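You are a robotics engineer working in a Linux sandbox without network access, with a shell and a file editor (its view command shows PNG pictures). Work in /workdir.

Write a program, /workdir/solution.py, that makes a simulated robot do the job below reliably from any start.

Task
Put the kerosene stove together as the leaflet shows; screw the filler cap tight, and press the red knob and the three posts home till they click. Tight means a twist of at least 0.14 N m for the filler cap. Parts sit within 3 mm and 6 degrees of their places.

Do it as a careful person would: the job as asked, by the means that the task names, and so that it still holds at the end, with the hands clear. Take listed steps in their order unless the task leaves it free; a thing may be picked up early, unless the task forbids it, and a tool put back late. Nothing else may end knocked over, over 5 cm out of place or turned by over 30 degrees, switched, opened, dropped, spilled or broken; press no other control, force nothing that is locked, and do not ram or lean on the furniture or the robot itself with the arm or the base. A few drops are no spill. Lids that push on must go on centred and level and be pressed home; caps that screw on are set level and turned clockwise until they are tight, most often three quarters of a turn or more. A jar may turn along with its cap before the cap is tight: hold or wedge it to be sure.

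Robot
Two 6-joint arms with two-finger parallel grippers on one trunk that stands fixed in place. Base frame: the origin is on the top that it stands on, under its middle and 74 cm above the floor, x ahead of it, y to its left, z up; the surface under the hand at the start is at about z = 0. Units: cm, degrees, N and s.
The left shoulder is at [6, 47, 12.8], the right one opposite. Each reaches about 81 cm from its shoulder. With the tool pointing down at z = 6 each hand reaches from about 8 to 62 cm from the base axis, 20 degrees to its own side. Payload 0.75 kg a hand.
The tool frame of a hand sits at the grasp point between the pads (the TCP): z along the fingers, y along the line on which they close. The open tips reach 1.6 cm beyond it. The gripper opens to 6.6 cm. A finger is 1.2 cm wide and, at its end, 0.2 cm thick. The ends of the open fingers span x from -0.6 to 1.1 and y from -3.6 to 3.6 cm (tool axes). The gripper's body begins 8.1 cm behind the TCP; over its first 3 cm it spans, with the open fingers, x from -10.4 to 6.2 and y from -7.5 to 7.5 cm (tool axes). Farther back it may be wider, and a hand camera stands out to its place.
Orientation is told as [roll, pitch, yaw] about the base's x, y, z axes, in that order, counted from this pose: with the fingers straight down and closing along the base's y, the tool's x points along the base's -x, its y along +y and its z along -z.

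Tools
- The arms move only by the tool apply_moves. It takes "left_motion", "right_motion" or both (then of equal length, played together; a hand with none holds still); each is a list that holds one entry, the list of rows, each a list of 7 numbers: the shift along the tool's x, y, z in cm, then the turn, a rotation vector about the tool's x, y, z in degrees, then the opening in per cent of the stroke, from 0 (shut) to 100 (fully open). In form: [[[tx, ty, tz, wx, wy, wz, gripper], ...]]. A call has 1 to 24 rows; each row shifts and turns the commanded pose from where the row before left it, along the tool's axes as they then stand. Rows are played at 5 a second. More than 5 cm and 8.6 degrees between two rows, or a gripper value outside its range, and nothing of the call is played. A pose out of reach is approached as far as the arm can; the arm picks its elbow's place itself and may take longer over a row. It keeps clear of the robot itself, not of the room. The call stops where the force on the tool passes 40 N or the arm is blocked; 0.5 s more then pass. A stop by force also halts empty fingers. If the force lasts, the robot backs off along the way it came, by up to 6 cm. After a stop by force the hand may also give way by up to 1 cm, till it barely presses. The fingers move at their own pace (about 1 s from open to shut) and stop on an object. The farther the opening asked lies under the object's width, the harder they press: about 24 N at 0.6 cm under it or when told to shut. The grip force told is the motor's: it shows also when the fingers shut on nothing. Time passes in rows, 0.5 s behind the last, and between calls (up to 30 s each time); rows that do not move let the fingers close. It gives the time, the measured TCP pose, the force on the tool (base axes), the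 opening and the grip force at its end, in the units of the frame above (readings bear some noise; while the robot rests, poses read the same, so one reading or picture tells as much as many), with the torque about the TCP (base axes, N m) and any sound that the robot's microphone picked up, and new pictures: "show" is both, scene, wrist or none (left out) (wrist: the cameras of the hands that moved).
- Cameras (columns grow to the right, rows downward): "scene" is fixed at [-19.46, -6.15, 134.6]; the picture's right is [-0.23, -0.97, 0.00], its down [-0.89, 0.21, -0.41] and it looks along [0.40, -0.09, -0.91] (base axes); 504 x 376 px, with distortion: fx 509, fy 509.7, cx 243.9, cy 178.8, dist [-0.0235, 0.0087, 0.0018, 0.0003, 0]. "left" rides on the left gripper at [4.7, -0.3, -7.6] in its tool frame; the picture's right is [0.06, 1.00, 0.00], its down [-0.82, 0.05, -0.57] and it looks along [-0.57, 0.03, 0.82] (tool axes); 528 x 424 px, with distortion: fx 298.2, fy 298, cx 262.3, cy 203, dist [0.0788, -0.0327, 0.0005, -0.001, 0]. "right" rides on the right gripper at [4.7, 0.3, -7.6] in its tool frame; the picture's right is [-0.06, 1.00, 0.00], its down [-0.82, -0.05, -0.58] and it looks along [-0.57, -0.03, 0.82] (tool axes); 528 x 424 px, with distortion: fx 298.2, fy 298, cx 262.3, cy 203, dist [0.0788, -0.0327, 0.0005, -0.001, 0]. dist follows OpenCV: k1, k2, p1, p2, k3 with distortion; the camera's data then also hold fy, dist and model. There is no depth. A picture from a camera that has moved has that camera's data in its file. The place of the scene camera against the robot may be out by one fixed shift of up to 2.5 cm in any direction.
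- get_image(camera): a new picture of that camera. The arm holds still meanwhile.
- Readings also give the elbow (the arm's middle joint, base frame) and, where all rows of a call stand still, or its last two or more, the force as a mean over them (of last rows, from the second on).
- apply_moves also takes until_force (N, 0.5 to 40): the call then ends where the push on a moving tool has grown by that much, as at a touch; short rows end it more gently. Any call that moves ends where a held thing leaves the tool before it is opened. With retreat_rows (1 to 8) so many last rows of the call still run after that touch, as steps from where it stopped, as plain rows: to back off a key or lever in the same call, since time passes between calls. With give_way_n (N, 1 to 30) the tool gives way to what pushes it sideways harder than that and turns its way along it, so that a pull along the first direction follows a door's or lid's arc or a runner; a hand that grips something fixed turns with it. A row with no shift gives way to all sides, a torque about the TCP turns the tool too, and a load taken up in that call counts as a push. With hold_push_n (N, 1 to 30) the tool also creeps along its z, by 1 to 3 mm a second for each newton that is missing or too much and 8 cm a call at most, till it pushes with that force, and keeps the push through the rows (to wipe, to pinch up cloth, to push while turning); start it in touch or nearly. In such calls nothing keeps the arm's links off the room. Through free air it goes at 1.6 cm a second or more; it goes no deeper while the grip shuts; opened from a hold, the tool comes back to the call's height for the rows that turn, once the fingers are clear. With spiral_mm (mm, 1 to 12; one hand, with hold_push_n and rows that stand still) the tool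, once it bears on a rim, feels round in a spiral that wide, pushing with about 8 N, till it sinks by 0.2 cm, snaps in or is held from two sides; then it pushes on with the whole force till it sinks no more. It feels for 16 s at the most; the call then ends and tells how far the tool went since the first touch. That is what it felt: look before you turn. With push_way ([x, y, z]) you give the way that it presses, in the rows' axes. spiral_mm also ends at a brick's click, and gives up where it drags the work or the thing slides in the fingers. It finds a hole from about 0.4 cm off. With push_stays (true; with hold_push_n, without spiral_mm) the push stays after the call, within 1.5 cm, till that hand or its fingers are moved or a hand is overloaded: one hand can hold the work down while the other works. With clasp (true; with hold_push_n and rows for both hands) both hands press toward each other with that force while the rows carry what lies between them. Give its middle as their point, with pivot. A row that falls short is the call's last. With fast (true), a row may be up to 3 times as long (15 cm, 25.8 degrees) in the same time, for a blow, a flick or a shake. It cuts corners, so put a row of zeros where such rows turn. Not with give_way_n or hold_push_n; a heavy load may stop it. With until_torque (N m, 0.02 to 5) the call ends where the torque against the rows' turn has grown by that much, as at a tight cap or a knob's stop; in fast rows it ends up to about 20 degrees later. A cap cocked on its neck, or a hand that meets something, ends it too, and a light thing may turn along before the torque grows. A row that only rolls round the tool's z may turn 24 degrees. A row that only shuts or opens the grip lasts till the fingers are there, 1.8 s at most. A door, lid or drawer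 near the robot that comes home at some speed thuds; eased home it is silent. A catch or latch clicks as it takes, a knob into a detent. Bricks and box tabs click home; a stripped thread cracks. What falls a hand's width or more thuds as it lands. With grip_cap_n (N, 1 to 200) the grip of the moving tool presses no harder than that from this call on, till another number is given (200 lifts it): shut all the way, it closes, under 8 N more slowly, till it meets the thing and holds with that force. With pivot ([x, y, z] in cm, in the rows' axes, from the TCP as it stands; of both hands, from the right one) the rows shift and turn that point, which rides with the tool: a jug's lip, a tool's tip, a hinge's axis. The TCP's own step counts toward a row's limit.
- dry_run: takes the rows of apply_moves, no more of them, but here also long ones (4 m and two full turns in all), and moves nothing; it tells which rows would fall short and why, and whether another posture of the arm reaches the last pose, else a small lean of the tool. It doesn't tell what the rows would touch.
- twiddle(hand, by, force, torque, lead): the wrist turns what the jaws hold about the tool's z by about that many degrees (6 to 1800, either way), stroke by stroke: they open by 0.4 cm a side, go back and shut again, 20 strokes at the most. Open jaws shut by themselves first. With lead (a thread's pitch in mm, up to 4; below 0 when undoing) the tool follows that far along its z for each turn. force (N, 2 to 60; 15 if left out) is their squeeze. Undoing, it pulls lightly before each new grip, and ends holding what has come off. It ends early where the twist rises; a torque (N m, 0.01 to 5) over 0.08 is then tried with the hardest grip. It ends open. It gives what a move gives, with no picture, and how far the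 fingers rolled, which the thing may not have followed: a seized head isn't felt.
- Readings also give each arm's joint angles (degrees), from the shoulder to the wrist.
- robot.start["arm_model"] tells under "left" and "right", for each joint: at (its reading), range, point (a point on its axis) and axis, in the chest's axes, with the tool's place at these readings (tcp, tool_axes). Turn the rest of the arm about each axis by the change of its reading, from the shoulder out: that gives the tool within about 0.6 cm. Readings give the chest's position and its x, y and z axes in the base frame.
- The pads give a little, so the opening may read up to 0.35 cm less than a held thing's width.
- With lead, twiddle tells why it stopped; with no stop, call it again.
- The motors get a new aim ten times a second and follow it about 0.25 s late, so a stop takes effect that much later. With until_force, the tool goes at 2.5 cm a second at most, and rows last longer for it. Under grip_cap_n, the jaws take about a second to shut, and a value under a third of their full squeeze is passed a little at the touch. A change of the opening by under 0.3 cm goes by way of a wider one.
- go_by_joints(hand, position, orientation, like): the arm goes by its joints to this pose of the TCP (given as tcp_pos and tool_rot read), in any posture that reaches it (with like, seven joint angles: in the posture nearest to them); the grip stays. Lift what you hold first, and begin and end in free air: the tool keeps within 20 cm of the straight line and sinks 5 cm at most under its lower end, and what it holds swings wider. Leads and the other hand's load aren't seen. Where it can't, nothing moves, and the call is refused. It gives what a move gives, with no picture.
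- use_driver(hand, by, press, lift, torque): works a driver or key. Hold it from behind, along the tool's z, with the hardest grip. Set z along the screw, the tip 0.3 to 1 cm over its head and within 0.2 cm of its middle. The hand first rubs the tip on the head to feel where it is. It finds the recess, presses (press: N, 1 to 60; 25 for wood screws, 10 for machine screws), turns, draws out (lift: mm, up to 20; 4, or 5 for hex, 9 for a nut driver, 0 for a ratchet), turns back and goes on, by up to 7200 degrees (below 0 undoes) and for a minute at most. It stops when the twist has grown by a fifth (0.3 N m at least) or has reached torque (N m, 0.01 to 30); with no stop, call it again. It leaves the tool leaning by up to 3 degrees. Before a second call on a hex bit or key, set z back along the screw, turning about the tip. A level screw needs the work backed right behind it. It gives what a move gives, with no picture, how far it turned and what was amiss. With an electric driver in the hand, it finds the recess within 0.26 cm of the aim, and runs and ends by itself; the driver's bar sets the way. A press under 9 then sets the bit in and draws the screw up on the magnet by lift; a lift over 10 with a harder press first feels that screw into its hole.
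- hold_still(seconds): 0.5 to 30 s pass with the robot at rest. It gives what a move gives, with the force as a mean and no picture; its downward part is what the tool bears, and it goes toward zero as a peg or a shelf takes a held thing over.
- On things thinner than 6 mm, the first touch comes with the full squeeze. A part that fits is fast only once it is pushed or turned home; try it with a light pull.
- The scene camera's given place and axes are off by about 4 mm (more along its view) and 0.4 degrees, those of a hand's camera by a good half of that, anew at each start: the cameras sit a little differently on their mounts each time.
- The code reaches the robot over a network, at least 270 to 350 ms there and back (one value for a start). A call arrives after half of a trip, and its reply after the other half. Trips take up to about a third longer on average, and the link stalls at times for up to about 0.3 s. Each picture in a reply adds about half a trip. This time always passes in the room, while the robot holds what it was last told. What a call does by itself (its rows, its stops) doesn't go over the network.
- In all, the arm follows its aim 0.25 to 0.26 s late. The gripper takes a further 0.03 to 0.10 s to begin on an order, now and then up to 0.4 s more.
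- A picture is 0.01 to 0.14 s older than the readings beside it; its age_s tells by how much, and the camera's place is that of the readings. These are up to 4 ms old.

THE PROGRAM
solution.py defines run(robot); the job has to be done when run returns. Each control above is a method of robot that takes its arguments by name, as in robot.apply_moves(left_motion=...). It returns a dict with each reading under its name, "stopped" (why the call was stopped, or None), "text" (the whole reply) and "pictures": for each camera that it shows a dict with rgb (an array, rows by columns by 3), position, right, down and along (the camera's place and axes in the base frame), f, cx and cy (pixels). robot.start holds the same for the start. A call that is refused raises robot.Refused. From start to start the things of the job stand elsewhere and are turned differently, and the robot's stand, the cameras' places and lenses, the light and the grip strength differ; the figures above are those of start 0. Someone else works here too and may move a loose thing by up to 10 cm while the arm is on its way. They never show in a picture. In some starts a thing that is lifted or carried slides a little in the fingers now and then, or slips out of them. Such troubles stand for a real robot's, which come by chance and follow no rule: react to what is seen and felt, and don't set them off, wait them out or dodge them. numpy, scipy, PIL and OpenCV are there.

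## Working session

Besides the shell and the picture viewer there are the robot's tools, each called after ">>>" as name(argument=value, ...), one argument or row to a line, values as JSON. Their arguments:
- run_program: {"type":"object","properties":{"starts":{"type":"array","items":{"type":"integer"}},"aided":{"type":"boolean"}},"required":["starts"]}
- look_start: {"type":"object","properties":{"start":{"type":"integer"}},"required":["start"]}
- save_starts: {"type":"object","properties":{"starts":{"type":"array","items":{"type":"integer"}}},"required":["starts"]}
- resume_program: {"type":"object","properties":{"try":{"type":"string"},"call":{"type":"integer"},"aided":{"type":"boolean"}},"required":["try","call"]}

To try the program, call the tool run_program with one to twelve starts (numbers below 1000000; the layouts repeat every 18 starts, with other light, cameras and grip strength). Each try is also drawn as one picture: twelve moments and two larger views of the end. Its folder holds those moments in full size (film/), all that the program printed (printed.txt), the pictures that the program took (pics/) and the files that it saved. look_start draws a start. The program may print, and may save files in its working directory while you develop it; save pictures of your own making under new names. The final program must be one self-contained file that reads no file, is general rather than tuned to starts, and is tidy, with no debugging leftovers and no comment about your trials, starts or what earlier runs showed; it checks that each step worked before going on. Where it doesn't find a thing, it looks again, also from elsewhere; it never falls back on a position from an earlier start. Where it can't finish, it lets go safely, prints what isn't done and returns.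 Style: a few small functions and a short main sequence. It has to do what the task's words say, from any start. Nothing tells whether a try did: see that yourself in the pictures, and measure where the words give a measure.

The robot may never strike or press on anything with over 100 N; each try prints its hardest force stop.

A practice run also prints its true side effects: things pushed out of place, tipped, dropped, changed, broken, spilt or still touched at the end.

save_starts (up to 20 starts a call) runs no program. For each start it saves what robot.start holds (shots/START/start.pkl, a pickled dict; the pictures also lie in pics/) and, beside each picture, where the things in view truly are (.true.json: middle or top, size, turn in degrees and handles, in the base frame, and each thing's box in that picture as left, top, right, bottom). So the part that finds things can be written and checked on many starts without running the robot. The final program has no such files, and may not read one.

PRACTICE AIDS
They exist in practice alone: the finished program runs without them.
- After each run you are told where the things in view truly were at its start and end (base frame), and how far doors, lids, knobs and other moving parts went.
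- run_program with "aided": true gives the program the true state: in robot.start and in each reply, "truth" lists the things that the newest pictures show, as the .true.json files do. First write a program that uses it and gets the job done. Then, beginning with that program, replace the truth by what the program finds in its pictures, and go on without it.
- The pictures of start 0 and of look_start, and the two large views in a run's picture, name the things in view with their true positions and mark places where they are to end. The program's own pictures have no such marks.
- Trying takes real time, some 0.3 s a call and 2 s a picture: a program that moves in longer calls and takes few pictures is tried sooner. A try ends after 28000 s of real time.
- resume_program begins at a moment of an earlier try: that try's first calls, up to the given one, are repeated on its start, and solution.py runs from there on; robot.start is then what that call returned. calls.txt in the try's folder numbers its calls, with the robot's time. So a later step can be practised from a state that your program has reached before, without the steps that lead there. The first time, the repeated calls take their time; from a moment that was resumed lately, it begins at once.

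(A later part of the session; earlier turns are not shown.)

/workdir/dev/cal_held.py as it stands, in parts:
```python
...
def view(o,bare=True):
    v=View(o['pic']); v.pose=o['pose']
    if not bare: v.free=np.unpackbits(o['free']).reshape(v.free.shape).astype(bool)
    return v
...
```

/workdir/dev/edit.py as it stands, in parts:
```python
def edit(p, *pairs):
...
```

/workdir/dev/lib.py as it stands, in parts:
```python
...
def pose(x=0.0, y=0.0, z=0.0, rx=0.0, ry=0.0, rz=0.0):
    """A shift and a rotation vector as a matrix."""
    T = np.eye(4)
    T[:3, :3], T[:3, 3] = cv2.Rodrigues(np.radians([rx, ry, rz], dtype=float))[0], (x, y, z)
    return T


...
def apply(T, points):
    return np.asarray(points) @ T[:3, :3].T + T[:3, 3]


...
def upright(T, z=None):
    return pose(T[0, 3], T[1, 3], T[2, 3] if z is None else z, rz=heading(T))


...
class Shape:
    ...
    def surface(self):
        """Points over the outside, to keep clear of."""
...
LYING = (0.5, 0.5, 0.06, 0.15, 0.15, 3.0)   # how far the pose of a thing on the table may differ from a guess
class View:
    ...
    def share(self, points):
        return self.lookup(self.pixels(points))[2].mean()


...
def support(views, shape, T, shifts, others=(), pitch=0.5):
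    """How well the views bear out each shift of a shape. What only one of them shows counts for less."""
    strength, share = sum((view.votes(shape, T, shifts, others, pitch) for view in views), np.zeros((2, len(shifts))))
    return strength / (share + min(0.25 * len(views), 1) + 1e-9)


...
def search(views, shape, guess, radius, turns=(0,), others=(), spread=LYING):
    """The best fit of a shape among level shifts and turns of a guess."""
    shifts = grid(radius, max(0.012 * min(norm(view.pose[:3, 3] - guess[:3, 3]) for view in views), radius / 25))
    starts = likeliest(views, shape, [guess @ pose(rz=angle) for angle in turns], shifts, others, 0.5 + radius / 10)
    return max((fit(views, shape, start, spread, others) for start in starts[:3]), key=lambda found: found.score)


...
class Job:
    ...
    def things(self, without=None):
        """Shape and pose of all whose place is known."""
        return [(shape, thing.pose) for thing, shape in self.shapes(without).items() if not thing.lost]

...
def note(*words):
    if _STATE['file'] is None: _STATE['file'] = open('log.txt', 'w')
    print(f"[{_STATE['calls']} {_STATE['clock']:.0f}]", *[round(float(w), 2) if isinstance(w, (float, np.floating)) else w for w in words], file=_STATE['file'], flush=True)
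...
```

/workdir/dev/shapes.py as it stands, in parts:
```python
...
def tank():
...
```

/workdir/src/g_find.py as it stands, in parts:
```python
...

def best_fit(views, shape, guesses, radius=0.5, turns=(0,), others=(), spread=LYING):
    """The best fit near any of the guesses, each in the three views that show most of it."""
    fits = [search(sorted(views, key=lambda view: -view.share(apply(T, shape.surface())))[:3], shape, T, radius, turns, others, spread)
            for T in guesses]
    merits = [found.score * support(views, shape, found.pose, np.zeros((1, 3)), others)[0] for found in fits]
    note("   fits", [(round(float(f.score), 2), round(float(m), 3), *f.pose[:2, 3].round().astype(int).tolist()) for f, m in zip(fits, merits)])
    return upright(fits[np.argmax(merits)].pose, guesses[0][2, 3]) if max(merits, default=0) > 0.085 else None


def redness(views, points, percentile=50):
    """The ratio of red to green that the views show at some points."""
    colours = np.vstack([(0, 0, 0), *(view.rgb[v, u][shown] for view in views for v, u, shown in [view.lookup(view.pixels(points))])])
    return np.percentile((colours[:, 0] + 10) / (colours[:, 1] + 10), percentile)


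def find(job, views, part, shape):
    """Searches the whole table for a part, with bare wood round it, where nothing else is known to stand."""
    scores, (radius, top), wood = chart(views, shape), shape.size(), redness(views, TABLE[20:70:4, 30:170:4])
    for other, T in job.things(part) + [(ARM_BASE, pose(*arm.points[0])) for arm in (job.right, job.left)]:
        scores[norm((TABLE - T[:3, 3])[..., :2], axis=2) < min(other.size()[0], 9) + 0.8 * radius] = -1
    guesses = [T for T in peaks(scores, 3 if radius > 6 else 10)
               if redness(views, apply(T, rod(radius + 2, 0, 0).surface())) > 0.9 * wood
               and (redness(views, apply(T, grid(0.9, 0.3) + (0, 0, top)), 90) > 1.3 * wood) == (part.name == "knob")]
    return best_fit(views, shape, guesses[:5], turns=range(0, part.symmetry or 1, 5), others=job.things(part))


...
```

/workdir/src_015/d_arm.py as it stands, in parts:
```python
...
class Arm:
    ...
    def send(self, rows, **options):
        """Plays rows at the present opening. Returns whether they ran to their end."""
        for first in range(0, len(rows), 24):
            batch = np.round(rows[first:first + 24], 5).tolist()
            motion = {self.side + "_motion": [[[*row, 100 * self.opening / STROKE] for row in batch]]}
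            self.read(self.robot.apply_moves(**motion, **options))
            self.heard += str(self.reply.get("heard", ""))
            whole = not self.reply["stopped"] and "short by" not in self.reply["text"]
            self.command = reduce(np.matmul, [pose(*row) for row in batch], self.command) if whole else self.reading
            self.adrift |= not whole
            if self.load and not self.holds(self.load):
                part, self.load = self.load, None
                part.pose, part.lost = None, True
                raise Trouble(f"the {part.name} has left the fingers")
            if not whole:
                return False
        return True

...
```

```bash
cd /workdir; cat dev/edit.py; cat dev/ins.py; cat dev/replay.py; cat dev/x5.py; ls runs | tail -20
```

```text
def edit(p, *pairs):
    p='/workdir/src/'+p; s=open(p).read()
    for a,b in pairs:
        if isinstance(a,tuple):
            i=s.index(a[0]); j=s.index(a[1],i) if a[1] else len(s); s=s[:i]+b+s[j:]
        else:
            assert s.count(a)==1,(p,a,s.count(a)); s=s.replace(a,b)
    open(p,'w').write(s)
import re,sys,glob
# ins.py runglob partname: one line for each insertion attempt
for f in sorted(glob.glob(f'/workdir/runs/{sys.argv[1]}/log.txt')):
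    name=None; loads=[]; trim=None; out=[]
    for l in open(f):
        l=l.rstrip()
        m=re.search(r'\] grasp (.*) cost (\S+) lean (\S+)',l)
        if m: name,lean=m[1],m[3]; loads=[]
        if name!=sys.argv[2]: continue
        m=re.search(r'\] load (\S+) \d+ \[(.*?)\]',l)
        if m: v=[float(x) for x in m[2].split()]; loads.append(f'{v[0]:.2f},{v[2]:.2f},{v[4]:.1f}')
        m=re.search(r'\] trim \[(.*?)\]',l)
        if m: trim=[float(x) for x in m[1].split()][:2]
        m=re.search(r'\[(\d+) .*\] lower (\S+) (\S+) rel \[(.*?)\] F \[(.*?)\]',l)
        if m:
            v=[float(x) for x in m[4].split()]
            if loads: print(f'\n{f.split("/")[-2][4:]} c{m[1]} L{lean} {"loads "+" ".join(loads) if len(sys.argv)<4 else ""} trim {trim}',end=''); loads=[]
            print(f' | {v[0]:.2f} {v[1]:.2f} {v[2]:.2f} F{m[5].split(",")[2].strip()}',end='')
        m=re.search(r'\] check (\S+) \d+ \[(.*?)\]',l)
        if m: print(' CHK',m[1],' '.join(m[2].split()[:3]),end='')
        if 'TROUBLE' in l: print(' XX',l.split('TROUBLE')[1][-14:],end='')
print()
# replay.Run(name).view(n) -> View of overlay n (with .items); .job(call) -> Job at last checkpoint before call
import sys,pickle,glob,os; sys.path.insert(0,'/workdir/dev')
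import lib
from lib import *
lib.note=lambda *a:None; lib.note_view=lambda *a,**k:None; lib.note_views=lambda *a:None
class Run:
    def __init__(s,name):
        s.dir=f'/workdir/runs/{name}'; s.log=pickle.load(open(s.dir+'/log.pkl','rb'))
        files=[f for f in sorted(glob.glob(s.dir+'/pics/*.png')) if not os.path.basename(f).startswith('000')]
        calls=[e for e in s.log if 'r' in e and e['r'].get('pictures')]
        assert len(files)==len(calls),(len(files),len(calls))
        s.pics={e['call']:(f,e) for f,e in zip(files,calls)}; s.views={e['n']:e for e in s.log if 'view' in e}
    def view(s,n):
        e=s.views[n]; call=e['call']
        if e['view']=='survey':
            call=min(s.pics,key=lambda c:norm(np.subtract(list(s.pics[c][1]['r']['pictures'].values())[0]['position'],e['pose'][:3,3]))+(1e3 if c>call else (call-c)*.002))
        f,c=s.pics[call]
        v=View(dict(list(c['r']['pictures'].values())[0],rgb=cv2.imread(f)[...,::-1].copy())); v.pose=e['pose']; v.free=np.unpackbits(e['free']).reshape(v.free.shape).astype(bool)
        v.items=e['items']; v.name=e['view']; v.call=call; v.reply=c['r']; return v
    def job(s,call):
        k=max(c for c in (int(os.path.basename(f)[:-4]) for f in glob.glob(s.dir+'/cp/*.pkl')) if c<call)
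        return restore(None,f'{s.dir}/cp/{k}.pkl')
def show(ims,n=3,scale=.5):
    ims=[cv2.resize(i,None,fx=scale,fy=scale,interpolation=cv2.INTER_AREA) for i in ims]
    while len(ims)%n: ims.append(ims[0]*0)
    cv2.imwrite('/workdir/v/a.png',np.vstack([np.hstack(ims[i:i+n]) for i in range(0,len(ims),n)]))

_assemble = assemble
def assemble(job, part):
    _assemble(job, part); arm = job.right
    if part.bearer:
        keep = job.tank.pose, [p.shift for p in job.parts]
        for azimuth, lean, distance in ((-45, 10, 26), (45, 10, 26)):
            with suppress(Trouble):
                go(job, arm, arm.solve(camera_at(arm, apply(job.tank.pose, (0, 0, 9)), distance, azimuth, lean)))
                note('EXTRA', azimuth, lean)
                is_seated(job, arm.look(), part)
            job.tank.pose, job.tank.lost = keep[0], False
            for p, s in zip(job.parts, keep[1]): p.shift = s
        note('TRUE', [(t['name'], *t['centre'][:2], t['foot_top_z'][0], t['tilt']) for t in arm.reply.get('truth', []) if 'tube' not in t['name'] and norm(np.subtract(t['centre'][:2], job.tank.pose[:2, 3])) < 2])
014_start52
014_start53
014_start54
014_start55
015_start57
015_start59
015_start60
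015_start63
015_start64
015_start68
015_start72
015_start73
016_start75
016_start77
016_start82
016_start84
016_start86
016_start89
016_start90
016_start91
```

View /workdir/start0/pics/000_scene.png

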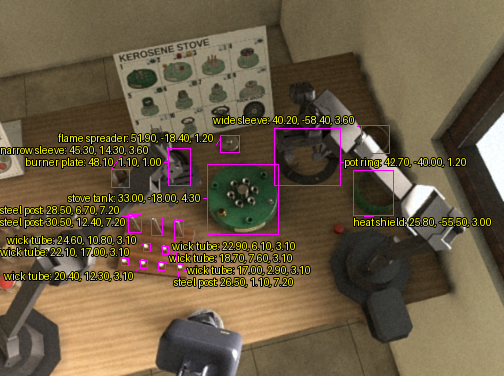

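```bash
cd /workdir && grep -hE "TROUBLE|Trace|Error" runs/016_start*/log.txt | sed 's/^\[[0-9 ]*\] //' | sort | uniq -c | sort -rn; for p in tube post; do python3 dev/ins.py '016*' $p x | cut -c1-200 | head -70; done
```

```text
     14 TROUBLE the tube has caught on a rim
     11 TROUBLE the post has caught on a rim
      9 TROUBLE the post was not found
      4 TROUBLE the wide sleeve has not gone home
      2 TROUBLE the plate has not gone home
      1 TROUBLE the post has left the fingers
      1 TROUBLE the narrow sleeve is not where it was
      1 TROUBLE the knob has caught on a rim
      1 TROUBLE the fingers missed the narrow sleeve

start75 c184 L8.0  trim [0.05, 0.03] | 0.02 -0.04 1.22 F1.2 | -0.01 -0.04 0.25 F1.2 | 0.05 -0.04 0.02 F9.4 CHK 0.41 -0.01 -0.03 0.02
start75 c206 L8.0  trim [0.05, 0.01] | 0.03 0.04 1.38 F1.3 | -0.02 0.04 0.35 F1.9 | 0.01 0.02 0.02 F7.7 CHK 0.49 -0. 0.01 0.04
start75 c228 L24.0  trim [-0.04, 0.04] | 0.05 0.01 1.19 F1.9 | 0.04 0.04 0.30 F1.3 | 0.05 0.04 0.02 F5.7 CHK 0.51 -0.01 -0. 0.05
start75 c249 L8.0  trim [0.03, 0.04] | -0.03 0.03 1.24 F2.2 | -0.06 -0.00 0.29 F1.2 | -0.03 0.01 0.06 F9.1 CHK 0.39 -0.02 -0.01 -0.02
start75 c271 L24.0  trim [0.05, 0.02] | 0.03 0.03 1.31 F1.7 | 0.04 -0.03 0.41 F1.9 | 0.04 -0.06 0.03 F5.2 CHK 0.53 0. -0.04 0.03
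start75 c298 L24.0  trim [0.02, 0.03] | -0.07 -0.12 1.59 F5.5 XX aught on a rim
start75 c310 L24.0  trim [-0.02, 0.02] | -0.00 -0.07 1.50 F4.4 | 0.08 -0.08 0.28 F1.8 | 0.04 -0.04 -0.06 F3.7 CHK 0.53 -0.02 0.01 0.
start77 c189 L8.0  trim [-0.13, 0.08] | 0.11 -0.05 1.65 F10.0 XX aught on a rim
start77 c207 L8.0  trim [0.07, 0.02] | 0.02 -0.03 1.26 F1.2 | 0.00 -0.01 0.27 F2.1 | -0.01 -0.02 0.03 F7.9 CHK 0.45 -0.02 -0.01 -0.01
start77 c228 L8.0  trim [-0.04, -0.04] | -0.02 0.01 1.25 F1.3 | -0.00 -0.01 0.24 F1.0 | -0.04 0.03 0.02 F9.8 CHK 0.58 -0.02 0.01 0.03
start77 c249 L24.0  trim [-0.02, 0.04] | 0.08 0.10 1.56 F6.4 XX aught on a rim
start77 c262 L24.0  trim [-0.02, 0.01] | 0.14 0.04 1.56 F9.2 XX aught on a rim
start77 c274 L24.0  trim [0.01, -0.03] | 0.05 0.08 1.58 F6.5 XX aught on a rim
start77 c286 L24.0  trim [-0.02, 0.01] | 0.08 0.04 1.23 F0.7 | 0.02 0.02 0.30 F1.1 | 0.02 0.02 0.07 F8.5 CHK 0.57 -0. 0.02 0.06
start77 c312 L24.0  trim [0.03, 0.04] | 0.06 0.05 1.29 F1.6 | 0.03 0.02 0.37 F2.1 | 0.03 0.03 -0.02 F5.3 CHK 0.48 -0. -0.01 -0.01
start77 c339 L32.0  trim [-0.06, 0.0] | 0.05 -0.03 1.28 F0.7 | 0.08 -0.02 0.32 F2.5 | 0.05 -0.01 -0.04 F3.2 CHK 0.57 -0.01 0. -0.01
start77 c370 L32.0  trim [-0.04, -0.01] | -0.02 -0.08 1.53 F3.8 | 0.02 0.00 0.43 F1.5 | 0.03 -0.01 -0.01 F5.6 CHK 0.59 -0.02 -0.02 0.01
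start82 c183 L8.0  trim [0.05, -0.01] | -0.02 0.05 1.33 F1.4 | -0.03 0.03 0.38 F1.9 | -0.02 0.03 -0.00 F7.7 CHK 0.54 0. 0.02 0.02
start82 c211 L8.0  trim [0.06, 0.03] | -0.02 -0.04 1.27 F1.8 | -0.03 -0.04 0.27 F1.4 | -0.03 -0.01 0.07 F10.9 CHK 0.51 0. 0.02 0.04
start82 c238 L24.0  trim [0.07, -0.02] | 0.07 0.03 1.27 F2.2 | 0.06 0.01 0.46 F1.5 | 0.06 -0.01 0.04 F4.2 CHK 0.54 0.01 -0.02 0.07
start82 c266 L16.0  trim [0.02, 0.07] | -0.03 -0.06 1.29 F1.5 | -0.02 -0.00 0.38 F1.1 | -0.04 -0.03 0.05 F7.3 CHK 0.54 -0.01 -0. 0.02
start82 c288 L32.0  trim [-0.05, 0.01] | 0.02 -0.06 1.25 F2.0 | 0.01 -0.07 0.35 F2.6 | 0.01 -0.03 0.00 F6.2 CHK 0.59 -0.01 -0.02 0.02
start82 c318 L24.0  trim [0.07, 0.08] | 0.07 0.01 1.27 F1.5 | 0.04 0.02 0.35 F2.6 | 0.03 -0.01 0.02 F7.1 CHK 0.55 0. 0.01 0.03
start84 c249 L8.0  trim [-0.04, -0.03] | 0.08 -0.00 1.31 F0.9 | 0.10 -0.02 0.16 F1.5 | 0.03 -0.04 0.06 F6.8 CHK 0.47 0. 0.01 0.02
start84 c276 L8.0  trim [-0.03, 0.01] | 0.05 0.05 1.63 F8.8 XX aught on a rim
start84 c294 L8.0  trim [-0.07, 0.05] | 0.05 -0.04 1.30 F1.2 | 0.07 -0.07 0.36 F1.0 | 0.05 -0.05 0.04 F6.6 CHK 0.42 0.01 -0.03 0.08
start84 c321 L24.0  trim [-0.05, -0.01] | 0.07 -0.01 1.22 F2.0 | 0.00 0.01 0.27 F1.3 | 0.08 0.06 0.05 F7.8 CHK 0.49 0.01 0.04 0.08
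start84 c348 L8.0  trim [-0.04, 0.07] | -0.05 -0.02 1.18 F1.5 | -0.05 -0.03 0.29 F1.7 | -0.03 -0.02 0.10 F9.2 CHK 0.47 0.01 -0.02 0.04
start84 c377 L24.0  trim [0.04, 0.05] | 0.01 -0.07 1.31 F2.3 | -0.03 -0.02 0.26 F1.3 | -0.01 -0.05 0.09 F9.7 CHK 0.52 -0. -0.03 0.05
start84 c406 L8.0  trim [0.04, 0.05] | 0.02 -0.05 1.34 F1.2 | -0.00 -0.03 0.40 F1.4 | -0.01 0.00 0.02 F5.0 CHK 0.44 -0.02 -0.02 0.02
start86 c187 L8.0  trim [0.05, -0.01] | 0.01 0.02 1.29 F1.8 | 0.07 0.01 0.33 F1.4 | 0.02 0.00 0.01 F8.7 CHK 0.48 -0.01 0. -0.01
start86 c210 L8.0  trim [0.01, -0.0] | -0.07 0.08 1.22 F1.5 | -0.05 0.06 0.18 F1.1 | -0.09 0.07 0.06 F6.9 CHK 0.51 -0.02 0.02 0.02
start86 c238 L24.0  trim [0.06, 0.02] | 0.05 -0.04 1.34 F2.3 | 0.02 -0.07 0.47 F2.6 | 0.05 -0.05 0.16 F1.7 CHK 0.55 0.01 0.05 0.04
start86 c266 L8.0  trim [0.06, 0.11] | 0.03 -0.01 1.21 F0.3 | 0.01 -0.01 0.33 F1.8 | 0.05 -0.01 0.05 F7.9 CHK 0.41 0.02 -0.01 0.04
start86 c293 L24.0  trim [0.01, 0.05] | 0.04 0.00 1.34 F2.0 | -0.04 0.01 0.32 F1.2 | 0.02 0.00 0.09 F9.4 CHK 0.57 0.01 -0.03 0.06
start86 c319 L24.0  trim [0.04, -0.04] | 0.04 0.03 1.21 F2.1 | 0.04 0.05 0.36 F2.4 | 0.06 0.04 -0.02 F5.1 CHK 0.56 -0. -0.03 0.06
start89 c213 L8.0  trim [-0.04, -0.01] | 0.19 0.02 1.62 F9.2 XX aught on a rim
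start89 c225 L8.0  trim [-0.02, -0.04] | 0.17 0.01 1.63 F8.5 XX aught on a rim
start89 c238 L8.0  trim [-0.01, -0.02] | 0.23 -0.03 1.63 F10.6 XX aught on a rim
start89 c250 L8.0  trim [0.02, -0.03] | 0.03 -0.03 1.28 F1.6 | 0.04 -0.02 0.31 F1.7 | 0.04 -0.01 0.08 F8.0 CHK 0.51 -0.01 -0. 0.
start89 c274 L16.0  trim [0.06, 0.02] | -0.04 0.03 1.54 F4.5 | -0.04 0.02 0.41 F0.5 | -0.03 0.03 0.02 F4.4 CHK 0.49 -0.01 0.03 0.
start89 c295 L24.0  trim [0.01, -0.01] | 0.04 0.08 1.28 F1.2 | 0.08 0.10 0.21 F1.3 | 0.10 -0.00 0.01 F5.2 CHK 0.53 0.01 -0.01 0.08
start89 c321 L8.0  trim [-0.01, -0.03] | 0.16 -0.02 1.58 F9.2 XX aught on a rim
start89 c333 L8.0  trim [-0.03, -0.03] | 0.00 0.03 1.30 F0.3 | 0.03 -0.01 0.37 F0.9 | 0.03 0.01 0.03 F4.3 CHK 0.5 0.01 -0.01 0.05
start89 c356 L24.0  trim [-0.03, -0.01] | 0.12 -0.25 1.55 F6.4 XX aught on a rim
start89 c371 L24.0  trim [-0.02, -0.02] | 0.01 0.09 1.52 F7.4 XX aught on a rim
start89 c383 L24.0  trim [-0.04, 0.02] | 0.04 0.03 1.23 F1.1 | 0.04 0.04 0.29 F1.7 | 0.01 0.03 -0.04 F5.1 CHK 0.55 -0.01 0.02 0.01
start89 c405 L16.0  trim [-0.02, 0.05] | 0.05 -0.09 1.45 F2.7 | 0.05 -0.10 0.42 F2.7 | 0.03 -0.05 -0.04 F2.1 CHK 0.49 -0.02 0.01 0.01
start90 c192 L8.0  trim [0.05, -0.02] | -0.04 0.01 1.25 F1.2 | 0.04 0.02 0.29 F0.8 | 0.01 -0.01 -0.01 F9.0 CHK 0.48 -0.01 0.04 -0.01
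start90 c213 L8.0  trim [0.03, -0.01] | -0.05 -0.02 1.30 F1.2 | 0.01 -0.06 0.29 F0.6 | -0.03 0.06 -0.03 F8.7 CHK 0.55 -0.02 0.03 0.01
start90 c235 L24.0  trim [-0.04, 0.03] | -0.02 -0.04 1.31 F1.5 | 0.02 -0.04 0.39 F2.0 | 0.03 -0.05 0.01 F3.5 CHK 0.55 -0. -0.04 0.02
start90 c258 L24.0  trim [0.06, -0.01] | 0.01 0.00 1.31 F1.8 | 0.04 -0.04 0.41 F2.1 | 0.02 -0.06 0.01 F3.3 CHK 0.48 -0.01 -0.02 -0.01
start90 c283 L32.0  trim [-0.02, 0.05] | 0.04 -0.05 1.33 F1.2 | 0.05 -0.08 0.38 F2.6 | 0.04 -0.09 -0.02 F6.6 CHK 0.56 -0.01 -0.02 -0.01
start90 c313 L32.0  trim [0.04, 0.04] | 0.04 -0.09 1.25 F2.0 | 0.05 -0.02 0.38 F1.6 | 0.04 -0.01 -0.02 F3.8 CHK 0.58 -0.02 0.01 -0.01
start91 c187 L8.0  trim [-0.03, 0.05] | 0.05 -0.03 1.24 F1.4 | 0.02 0.00 0.32 F1.4 | 0.03 -0.01 0.01 F9.6 CHK 0.49 -0.01 -0.03 -0.
start91 c210 L16.0  trim [0.04, -0.04] | -0.00 -0.00 1.28 F1.5 | -0.01 -0.04 0.33 F1.1 | -0.01 -0.06 0.07 F7.3 CHK 0.52 0. -0.02 0.05
start91 c234 L24.0  trim [0.02, 0.04] | 0.11 0.08 1.54 F8.9 XX aught on a rim
start91 c250 L24.0  trim [0.01, 0.03] | 0.05 0.03 1.22 F2.0 | 0.06 0.04 0.22 F1.7 | 0.10 0.07 -0.02 F9.3 CHK 0.57 0.01 0.04 0.05
start91 c273 L8.0  trim [-0.02, 0.01] | 0.17 -0.05 1.54 F10.0 XX aught on a rim
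start91 c289 L8.0  trim [-0.03, 0.04] | 0.05 -0.05 1.19 F2.2 | -0.01 -0.01 0.19 F1.6 | 0.12 -0.05 0.04 F9.5 CHK 0.41 0. -0.05 -0.01
start91 c311 L24.0  trim [0.01, 0.02] | 0.05 0.03 1.24 F2.1 | 0.06 0.04 0.19 F2.1 | 0.02 0.03 -0.03 F3.1 CHK 0.59 0. -0.01 0.
start91 c340 L24.0  trim [-0.05, 0.02] | 0.04 -0.02 1.45 F4.9 | 0.11 -0.06 0.34 F2.6 | 0.11 -0.02 -0.17 F4.5 CHK 0.54 -0. 0.02 0.02

start75 c555 L16.0  trim [0.05, 0.02] | -0.04 -0.03 0.89 F1.3 | -0.06 0.01 0.01 F4.8 CHK 0.49 -0.03 -0.04 0.01
start75 c578 L16.0  trim [0.03, 0.05] | 0.03 -0.05 0.76 F0.8 | 0.01 -0.01 -0.06 F6.7 CHK 0.64 -0. 0.01 -0.01
start75 c602 L24.0  trim [0.02, 0.03] | 0.06 0.07 0.91 F4.2 | 0.06 -0.01 -0.04 F4.8 CHK 0.57 0.01 -0.01 -0.01
start77 c619 L16.0  trim [0.04, 0.01] | 0.27 0.06 1.16 F6.7 XX aught on a rim
start77 c631 L16.0  trim [-0.05, -0.03] | 0.30 0.13 1.17 F7.5 XX aught on a rim
start77 c647 L16.0  trim [0.05, 0.02] | 0.35 0.14 1.18 F8.0 XX aught on a rim
start77 c665 L16.0  trim [0.16, 0.02] | 0.19 0.13 1.18 F6.6 XX aught on a rim
start77 c683 L16.0  trim [0.12, 0.1] | 0.21 0.08 1.15 F5.6 XX aught on a rim
start77 c742 L8.0  trim [-0.02, -0.0] | -0.04 0.02 0.67 F0.8 | -0.02 0.09 0.02 F9.9 CHK 0.7 0.06 0. 0.
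start77 c762 L16.0  trim [-0.01, 0.01] | 0.03 -0.03 0.90 F4.1 | -0.01 0.08 -0.06 F7.6 CHK 0.72 0. 0.01 -0.02
start77 c783 L24.0  trim [-0.0, 0.02] | 0.02 0.03 0.71 F1.6 | 0.06 0.07 -0.03 F5.1 CHK 0.62 0.03 0.01 -0.06
start82 c585 L16.0  trim [-0.08, -0.03] | -0.02 -0.07 0.69 F1.6 | -0.03 -0.07 -0.01 F5.4 CHK 0.5 -0.03 -0.05 0.01
start82 c610 L24.0  trim [0.05, -0.0] | 0.07 -0.01 0.87 F3.1 | 0.12 0.01 -0.02 F4.7 CHK 0.76 -0.01 -0.02 0.04
start82 c637 L32.0  trim [-0.01, -0.07] | 0.17 0.11 0.96 F6.9 XX aught on a rim
start82 c649 L32.0  trim [-0.02, -0.02] | 0.06 0.07 0.97 F6.3 XX aught on a rim
start82 c664 L32.0  trim [0.02, 0.04] | 0.11 0.11 0.98 F7.5 XX aught on a rim
start82 c680 L32.0  trim [-0.02, 0.04] | 0.02 -0.01 0.67 F1.4 | 0.08 -0.05 -0.01 F6.1 CHK 0.63 0. -0.05 -0.04
start84 c636 L8.0  trim [-0.02, -0.02] | -0.03 0.11 0.68 F1.1 | -0.03 -0.02 0.01 F7.9 CHK 0.63 -0.01 0.01 0.1
start84 c658 L8.0  trim [0.02, 0.01] | -0.02 -0.07 0.93 F2.1 | 0.04 0.01 0.01 F7.2 CHK 0.66 -0.03 -0.05 0.07
start84 c684 L8.0  trim [-0.06, 0.01] | 0.04 -0.04 0.67 F2.1 | -0.01 0.03 0.07 F11.3 CHK 0.67 -0.02 -0.02 0.07
start86 c574 L16.0  trim [0.03, -0.02] | 0.07 0.15 1.02 F3.1 XX aught on a rim
start86 c592 L16.0  trim [-0.06, 0.04] | 0.00 -0.07 0.33 F1.3 | 0.05 0.00 -0.08 F7.2 CHK 0.53 -0.01 -0.03 -0.03
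start86 c618 L16.0  trim [-0.09, 0.03] | 0.15 -0.01 0.58 F1.0 | 0.01 -0.00 0.01 F7.1 CHK 0.57 0.01 0. 0.
start86 c640 L32.0  trim [0.05, 0.02] | 0.16 0.23 1.02 F6.3 XX aught on a rim
start86 c658 L32.0  trim [0.07, -0.02] | 0.32 0.22 1.08 F10.1 XX aught on a rim
start86 c672 L32.0  trim [0.05, 0.0] | 0.04 -0.01 0.57 F1.5 | 0.13 0.01 0.04 F8.8 CHK 0.56 0.01 0. -0.09
start89 c698 L16.0  trim [0.03, -0.01] | 0.05 0.08 0.96 F2.6 | 0.04 -0.04 -0.01 F4.3 CHK 0.52 -0.03 -0.13 0.03
start89 c727 L16.0  trim [0.1, 0.07] | -0.03 0.03 0.63 F-0.5 | -0.09 0.00 -0.02 F6.4 CHK 0.68 -0.02 0.05 0.08
start89 c747 L24.0  trim [-0.01, -0.01] | 0.03 -0.00 0.72 F0.7 | 0.05 0.04 -0.02 F5.4 CHK 0.59 -0. -0.03 0.01
start90 c569 L16.0  trim [-0.04, -0.01] | 0.09 0.08 0.70 F1.3 | 0.02 0.02 0.07 F1.3 CHK 0.66 -0. -0.05 -0.05
start90 c593 L16.0  trim [-0.05, -0.02] | -0.03 0.01 0.62 F1.1 | -0.04 -0.10 -0.06 F9.5 CHK 0.68 -0. 0.04 -0.01
start90 c619 L32.0  trim [-0.04, -0.05] | 0.05 -0.03 0.59 F1.0 | 0.06 0.03 -0.03 F5.3 CHK 0.65 0.02 0.01 -0.06 XX ft the fingers XX  was not found XX  was not found XX  was not found XX  was not found
```

```bash
cd /workdir && grep -l "spiral" dev/*.py runs/*/calls.txt runs/*/*.py 2>/dev/null | head -20; ls runs/016_start91; head -5 runs/016_start91/calls.txt; grep -h "spiral" dev/*.py | head
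```

```text
calls.txt
cp
film
film.png
log.pkl
log.txt
ov
pics
printed.txt
solution.py
1 1.1 s go_by_joints
2 1.5 s dry_run
3 3.2 s apply_moves
4 4.3 s go_by_joints
5 4.7 s dry_run
```

```bash
cd /workdir && awk '/^\[(21[0-9]|22[0-9]) /' runs/016_start89/log.txt | cut -c1-220
```

```text
[210 414]    play 1 miss [ 0.12 -0.03 -0.03  0.06 -0.18  0.01] cm [-0.03  0.13  0.05] w 1.07 F [-0.6, 0.4, 1.6]
[211 415] load 0.47 91 [ 0.01 -0.01  0.01 -0.18 -0.33 -0.01] kept 0.47 slid 0.49
[211 415] stove 0.62 261 [-0.01 -0.01 -0.05 -0.02  0.    0.07]
[211 415] view 40 tube 0.62 261
[211 415] trim [ 0.04 -0.13 -0.  ] tilt [0.24 0.19] z 2.27
[212 417]    play 1 miss [-0.03  0.05  0.05 -0.07 -0.13 -0.07] cm [ 0.04 -0.02 -0.05] w 1.07 F [0.7, 0.5, 0.5]
[212 417] trim [-0.04 -0.01 -0.  ] tilt [-0.06  0.28] z 2.21
[213 419]    play 3 miss [-0.04 -0.27 -0.33  0.13  0.1  -0.08] cm [0.09 0.11 0.38] w 1.07 F [0.1, -1.1, 9.2]
[213 419] lower 1.25 0.0 rel [ 0.19  0.02  1.62  0.05 -0.22  0.07] F [0.1, -1.1, 9.2] w 1.07
[213 419] TROUBLE the tube has caught on a rim
[214 421]    play 5 miss [-0.01  0.48 -0.45  0.    0.27  0.09] cm [ 0.1   0.09 -0.12] w 1.07 F [0.3, -0.7, -1.8]
[215 423]    play 1 miss [-0.27  0.35 -0.48  0.    0.03 -0.27] cm [0.21 0.16 0.04] w 6.59 F [2.6, 0.9, 2.0]
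[217 425]    play 2 miss [-0.09  0.04 -0.07 -0.    0.28 -0.13] cm [-0.07  0.05  0.02] w 6.59 F [1.9, -0.2, 0.8]
[219 427]    play 2 miss [ 0.    0.19  0.32  0.08 -0.63 -0.06] cm [ 0.03  0.07 -0.29] w 1.07 F [3.6, 3.0, 0.6]
[220 428] load 0.47 91 [-0.   -0.01  0.02  0.08 -0.42 -0.01] kept 0.47 slid 0.47
[220 428] stove 0.64 268 [ 0.01 -0.01 -0.08 -0.02  0.01 -0.08]
[220 428] view 41 tube 0.64 268
[221 430]    play 1 miss [ 0.06  0.   -0.04 -0.   -0.07 -0.02] cm [-0.    0.06  0.02] w 1.07 F [0.2, 0.7, 1.0]
[222 431] load 0.49 91 [ 0.01  0.    0.01  0.15 -0.12  0.  ] kept 0.49 slid 0.49
[222 431] stove 0.63 261 [-0.    0.01 -0.06 -0.03  0.01  0.06]
[222 431] view 42 tube 0.63 261
[223 433]    play 1 miss [ 0.08  0.23 -0.15 -0.12 -0.05  0.32] cm [ 0.05  0.08 -0.08] w 1.07 F [0.5, 0.7, 0.5]
[224 434] load 0.48 91 [ 0.02 -0.    0.01 -0.05 -0.26 -0.01] kept 0.48 slid 0.49
[224 434] stove 0.6 252 [-0.02  0.02 -0.05 -0.02  0.   -0.02]
[224 434] view 43 tube 0.60 252
[224 434] trim [-0.02 -0.04  0.01] tilt [-0.02  0.19] z 2.03
[225 436]    play 2 miss [ 0.01 -0.24 -0.4   0.    0.24  0.02] cm [0.09 0.1  0.39] w 1.07 F [-0.3, -0.6, 8.5]
[225 436] lower 1.25 0.0 rel [ 0.17  0.01  1.63 -0.01 -0.21 -0.21] F [-0.3, -0.6, 8.5] w 1.07
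[225 436] TROUBLE the tube has caught on a rim
[226 438]    play 5 miss [-0.03  0.19 -0.17  0.13  0.38 -0.08] cm [-0.04 -0.02 -0.07] w 1.07 F [-0.2, -0.6, -2.1]
[227 440]    play 1 miss [ 0.07 -0.06  0.07  0.   -0.21  0.07] cm [ 0.04 -0.04  0.  ] w 6.59 F [1.0, -0.6, 0.0]
[229 442]    play 2 miss [-0.02 -0.03  0.02 -0.    0.06 -0.07] cm [-0.03  0.01  0.01] w 6.59 F [-1.5, 0.0, -1.4]
```

```bash
cd /workdir && cat > dev/t_fresh.py <<'E'
import re,sys,glob,ast,numpy as np
np.set_printoptions(precision=2,suppress=True)
for f in sorted(glob.glob('/workdir/runs/016_start*/log.txt')):
    print(f.split('/')[-2]); cur=None; first=True; got=[]
    for l in open(f):
        m=re.search(r'CHECKPOINT \d+ (.*)',l)
        if m: cur=m[1]; got=[]; pend=None
        m=re.search(r'burner (.*?) (\d\.\d+) (\d+) \[(.*?)\]',l)
        if m and m[1]==cur: pend=(float(m[2]),np.array([float(x) for x in m[4].split()]))
        m=re.search(r'   tank \[(.*?)\] (\S+)',l)
        if m and pend:
            h=np.radians(float(m[2])); R=np.array([[np.cos(h),-np.sin(h)],[np.sin(h),np.cos(h)]]); got.append((pend[0],(R@pend[1][:2]).round(2).tolist(),round(pend[1][2],2)))
        m=re.search(r'TRUE (.*)',l)
        if m:
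            T=ast.literal_eval(m[1]); tank=[t for t in T if 'tank' in t[0]]; p=[t for t in T if cur in t[0]]
            if tank and p: print('  ',cur.ljust(14),'true',np.subtract(p[0][1:3],tank[0][1:3]),'meas',got)
E
python3 dev/t_fresh.py
```

```text
016_start75
   plate          true [-0.1  0. ] meas [(0.51, [0.01, 0.03], np.float64(-0.01)), (0.54, [0.01, -0.01], np.float64(-0.01)), (0.51, [-0.06, 0.05], np.float64(-0.01))]
   shield         true [ 0.  -0.1] meas [(0.51, [0.05, 0.07], np.float64(-0.01)), (0.54, [0.0, -0.02], np.float64(-0.03)), (0.45, [0.11, 0.08], np.float64(-0.01))]
   wide sleeve    true [-0.1  0. ] meas [(0.73, [-0.07, -0.02], np.float64(-0.0)), (0.69, [-0.04, 0.01], np.float64(-0.02)), (0.71, [-0.05, -0.06], np.float64(0.02))]
   narrow sleeve  true [-0.1 -0.1] meas [(0.73, [0.0, -0.11], np.float64(-0.0)), (0.74, [0.0, -0.12], np.float64(-0.02)), (0.7, [-0.01, -0.17], np.float64(0.07))]
   spreader       true [ 0.  -0.1] meas [(0.69, [-0.01, -0.12], np.float64(0.01)), (0.68, [0.0, -0.07], np.float64(-0.02)), (0.63, [0.02, -0.17], np.float64(0.03))]
016_start77
   plate          true [-0.1  0. ] meas [(0.54, [-0.09, -0.0], np.float64(0.01)), (0.57, [-0.09, -0.02], np.float64(0.0)), (0.56, [-0.14, 0.01], np.float64(0.01))]
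   shield         true [-0.1  0. ] meas [(0.51, [-0.1, 0.07], np.float64(0.01)), (0.51, [-0.03, 0.05], np.float64(-0.03)), (0.51, [-0.09, 0.05], np.float64(0.01))]
   wide sleeve    true [0. 0.] meas [(0.75, [-0.07, -0.03], np.float64(0.05)), (0.71, [-0.04, -0.0], np.float64(0.01)), (0.74, [-0.05, -0.05], np.float64(0.03))]
   narrow sleeve  true [-0.1 -0.1] meas [(0.77, [-0.11, -0.08], np.float64(0.05)), (0.8, [-0.11, -0.08], np.float64(0.04)), (0.76, [-0.08, -0.14], np.float64(0.06))]
   spreader       true [ 0.  -0.1] meas [(0.7, [-0.06, -0.11], np.float64(0.03)), (0.7, [-0.05, -0.05], np.float64(0.02)), (0.67, [-0.01, -0.14], np.float64(0.05))]
016_start82
   plate          true [ 0.  -0.1] meas [(0.53, [-0.02, 0.03], np.float64(0.03)), (0.53, [0.02, -0.03], np.float64(0.01)), (0.52, [-0.02, 0.03], np.float64(-0.01))]
   shield         true [ 0.1 -0.1] meas [(0.48, [-0.02, -0.05], np.float64(0.01)), (0.45, [-0.03, -0.03], np.float64(-0.01)), (0.5, [0.04, -0.07], np.float64(0.0))]
   wide sleeve    true [-0.1 -0.1] meas [(0.72, [-0.09, -0.07], np.float64(0.05)), (0.69, [-0.13, -0.07], np.float64(0.05)), (0.75, [-0.05, -0.08], np.float64(0.03))]
   narrow sleeve  true [-0.1 -0.1] meas [(0.72, [-0.02, -0.03], np.float64(0.08)), (0.76, [-0.1, -0.05], np.float64(0.07)), (0.73, [-0.03, -0.06], np.float64(0.06))]
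   spreader       true [-0.1  0. ] meas [(0.68, [-0.14, -0.04], np.float64(0.09)), (0.68, [-0.18, 0.0], np.float64(0.08)), (0.65, [-0.1, -0.06], np.float64(0.08))]
016_start84
   plate          true [-0.1  0. ] meas [(0.51, [0.01, 0.05], np.float64(-0.0)), (0.49, [-0.03, -0.03], np.float64(0.02)), (0.49, [-0.05, 0.07], np.float64(0.03))]
   shield         true [ 0.  -0.1] meas [(0.45, [0.05, 0.09], np.float64(-0.02)), (0.43, [0.1, 0.05], np.float64(-0.02)), (0.46, [-0.02, 0.04], np.float64(-0.01))]
   wide sleeve    true [-0.1  0. ] meas [(0.64, [-0.02, 0.05], np.float64(0.03)), (0.61, [-0.05, 0.05], np.float64(0.02)), (0.63, [0.02, 0.03], np.float64(-0.0))]
   narrow sleeve  true [-0.1 -0.1] meas [(0.66, [0.05, -0.0], np.float64(-0.0)), (0.69, [-0.01, -0.08], np.float64(0.02)), (0.66, [-0.0, -0.02], np.float64(0.02))]
   spreader       true [0. 0.] meas [(0.66, [-0.02, 0.0], np.float64(0.04)), (0.64, [-0.03, -0.01], np.float64(0.04)), (0.59, [0.0, 0.0], np.float64(0.06))]
016_start86
   plate          true [-0.1  0.1] meas [(0.5, [-0.04, 0.06], np.float64(-0.02)), (0.51, [-0.08, 0.04], np.float64(-0.01)), (0.51, [-0.1, 0.12], np.float64(-0.04))]
   shield         true [0. 0.] meas [(0.51, [-0.05, 0.16], np.float64(-0.04)), (0.5, [0.01, 0.1], np.float64(-0.05)), (0.48, [-0.01, 0.16], np.float64(-0.04))]
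   wide sleeve    true [0. 0.] meas [(0.71, [-0.05, 0.03], np.float64(-0.01)), (0.7, [-0.07, 0.02], np.float64(-0.0)), (0.71, [-0.04, 0.01], np.float64(0.02))]
   narrow sleeve  true [0. 0.] meas [(0.76, [-0.04, 0.04], np.float64(0.03)), (0.75, [-0.01, -0.02], np.float64(-0.04)), (0.7, [0.0, 0.0], np.float64(0.03))]
   spreader       true [0.1 0. ] meas [(0.66, [-0.03, -0.03], np.float64(0.04)), (0.67, [0.0, -0.03], np.float64(-0.07)), (0.64, [0.03, -0.09], np.float64(0.05))]
016_start89
   plate          true [0. 0.] meas [(0.52, [0.07, 0.02], np.float64(0.01)), (0.52, [0.07, -0.06], np.float64(-0.02)), (0.49, [-0.02, 0.03], np.float64(0.03))]
   shield         true [0.1 0.1] meas [(0.46, [0.02, 0.05], np.float64(-0.01)), (0.47, [-0.0, 0.1], np.float64(-0.02)), (0.51, [0.06, 0.02], np.float64(0.0))]
   wide sleeve    true [ 0.  -0.1] meas [(0.63, [-0.02, -0.03], np.float64(0.02)), (0.6, [-0.03, -0.02], np.float64(0.01)), (0.62, [0.04, -0.09], np.float64(0.02))]
   narrow sleeve  true [ 0.  -0.1] meas [(0.59, [0.05, -0.03], np.float64(0.04)), (0.65, [-0.04, -0.04], np.float64(0.02)), (0.58, [0.03, -0.09], np.float64(0.06))]
   spreader       true [0. 0.] meas [(0.63, [-0.01, -0.07], np.float64(0.04)), (0.62, [-0.01, -0.03], np.float64(-0.0)), (0.56, [0.02, -0.09], np.float64(0.06))]
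016_start90
   plate          true [-0.1 -0.1] meas [(0.56, [-0.04, -0.0], np.float64(0.01)), (0.57, [-0.04, -0.06], np.float64(0.01)), (0.54, [-0.11, 0.03], np.float64(0.02))]
   shield         true [0.1 0. ] meas [(0.56, [0.1, 0.15], np.float64(0.03)), (0.52, [0.16, 0.11], np.float64(0.02)), (0.53, [0.13, 0.14], np.float64(-0.01))]
   wide sleeve    true [ 0.  -0.1] meas [(0.7, [-0.03, -0.06], np.float64(0.01)), (0.68, [-0.08, -0.04], np.float64(0.02)), (0.72, [-0.02, -0.09], np.float64(0.0))]
   narrow sleeve  true [ 0.  -0.1] meas [(0.66, [0.01, -0.05], np.float64(-0.02)), (0.68, [-0.04, -0.04], np.float64(0.01)), (0.68, [-0.03, -0.09], np.float64(0.02))]
   spreader       true [-0.1  0. ] meas [(0.68, [-0.09, -0.06], np.float64(0.0)), (0.67, [-0.15, 0.02], np.float64(0.0)), (0.62, [-0.08, -0.09], np.float64(-0.01))]
016_start91
   plate          true [-0.1  0.1] meas [(0.49, [-0.02, 0.11], np.float64(-0.0)), (0.51, [-0.04, 0.04], np.float64(0.0)), (0.49, [-0.08, 0.16], np.float64(-0.0))]
   shield         true [0.  0.1] meas [(0.51, [0.05, 0.2], np.float64(-0.03)), (0.54, [-0.01, 0.07], np.float64(-0.04)), (0.48, [0.02, 0.22], np.float64(-0.05))]
   wide sleeve    true [0. 0.] meas [(0.69, [0.01, -0.02], np.float64(-0.0)), (0.65, [0.02, -0.02], np.float64(-0.0)), (0.68, [0.02, -0.05], np.float64(-0.02))]
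   narrow sleeve  true [0.  0.1] meas [(0.72, [0.04, 0.05], np.float64(0.01)), (0.72, [0.02, 0.01], np.float64(-0.01)), (0.69, [-0.02, 0.01], np.float64(0.01))]
   spreader       true [0.  0.1] meas [(0.66, [-0.03, -0.01], np.float64(0.03)), (0.62, [-0.06, 0.02], np.float64(-0.01)), (0.64, [-0.03, -0.08], np.float64(0.0))]
```

```bash
cd /workdir && cp -r src src_016 && cat > /tmp/e1.py <<'E'
import sys; sys.path.insert(0,'/workdir/dev')
from edit import edit
edit('d_arm.py',('''                part, self.load = self.load, None
                part.pose, part.lost = None, True
''','''                part, self.load = self.load, None
                part.lost = True
'''))
edit('g_find.py',
(('def best_fit(','def redness('),'''def best_fit(views, shape, guesses, radius=0.5, turns=(0,), others=(), spread=LYING):
    """The best fit near any of the guesses, each in the three views that show most of it."""
    best, found_at = 0.085, None
    for guess in guesses:
        seeing = sorted(views, key=lambda view: -view.share(apply(guess, shape.surface())))[:3]
        found = search(seeing, shape, guess, radius, turns, others, spread)
        merit = found.score * support(views, shape, found.pose, np.zeros((1, 3)), others)[0]
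        note("   fit", found.score, round(float(merit), 3), found.pose[:3, 3])
        if merit > best:
            best, found_at = merit, upright(found.pose, guess[2, 3])
    return found_at


'''),
('''    """Searches the whole table for a part, with bare wood round it, where nothing else is known to stand."""
''','''    """Searches the bare wood of the table for a part. One that has slipped may also stand where it was, or in its seat."""
'''),
('''    return best_fit(views, shape, guesses[:5], turns=range(0, part.symmetry or 1, 5), others=job.things(part))
''','''    slipped = [part.pose, job.tank.pose @ part.seat] if part.taken else []
    return best_fit(views, shape, guesses[:5] + slipped, turns=range(0, part.symmetry or 1, 5), others=job.things(part))
'''))
E
grep -n "thing.pose is None else best_fit" -B3 -A8 src/g_find.py
```

```text
138-    """Checks each thing where it was, then searches for the others, the largest first."""
139-    shapes = job.shapes()
140-    for thing, shape in shapes.items():
141:        found = None if thing.pose is None else best_fit(views, shape, [thing.pose], 1.5, (-4, 0, 4))
142-        thing.pose, thing.lost = thing.pose if found is None else found, found is None
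143-    for thing, shape in sorted(shapes.items(), key=lambda item: -item[1].size()[0]):
144-        if thing.lost:
145-            found = find_rack(job, views) if thing is job.rack else find(job, views, thing, shape)
146-            thing.pose, thing.lost = thing.pose if found is None else found, found is None
147-        note("survey", thing.name, None if thing.lost else (thing.pose[:2, 3], round(heading(thing.pose))))
148-
149-
```

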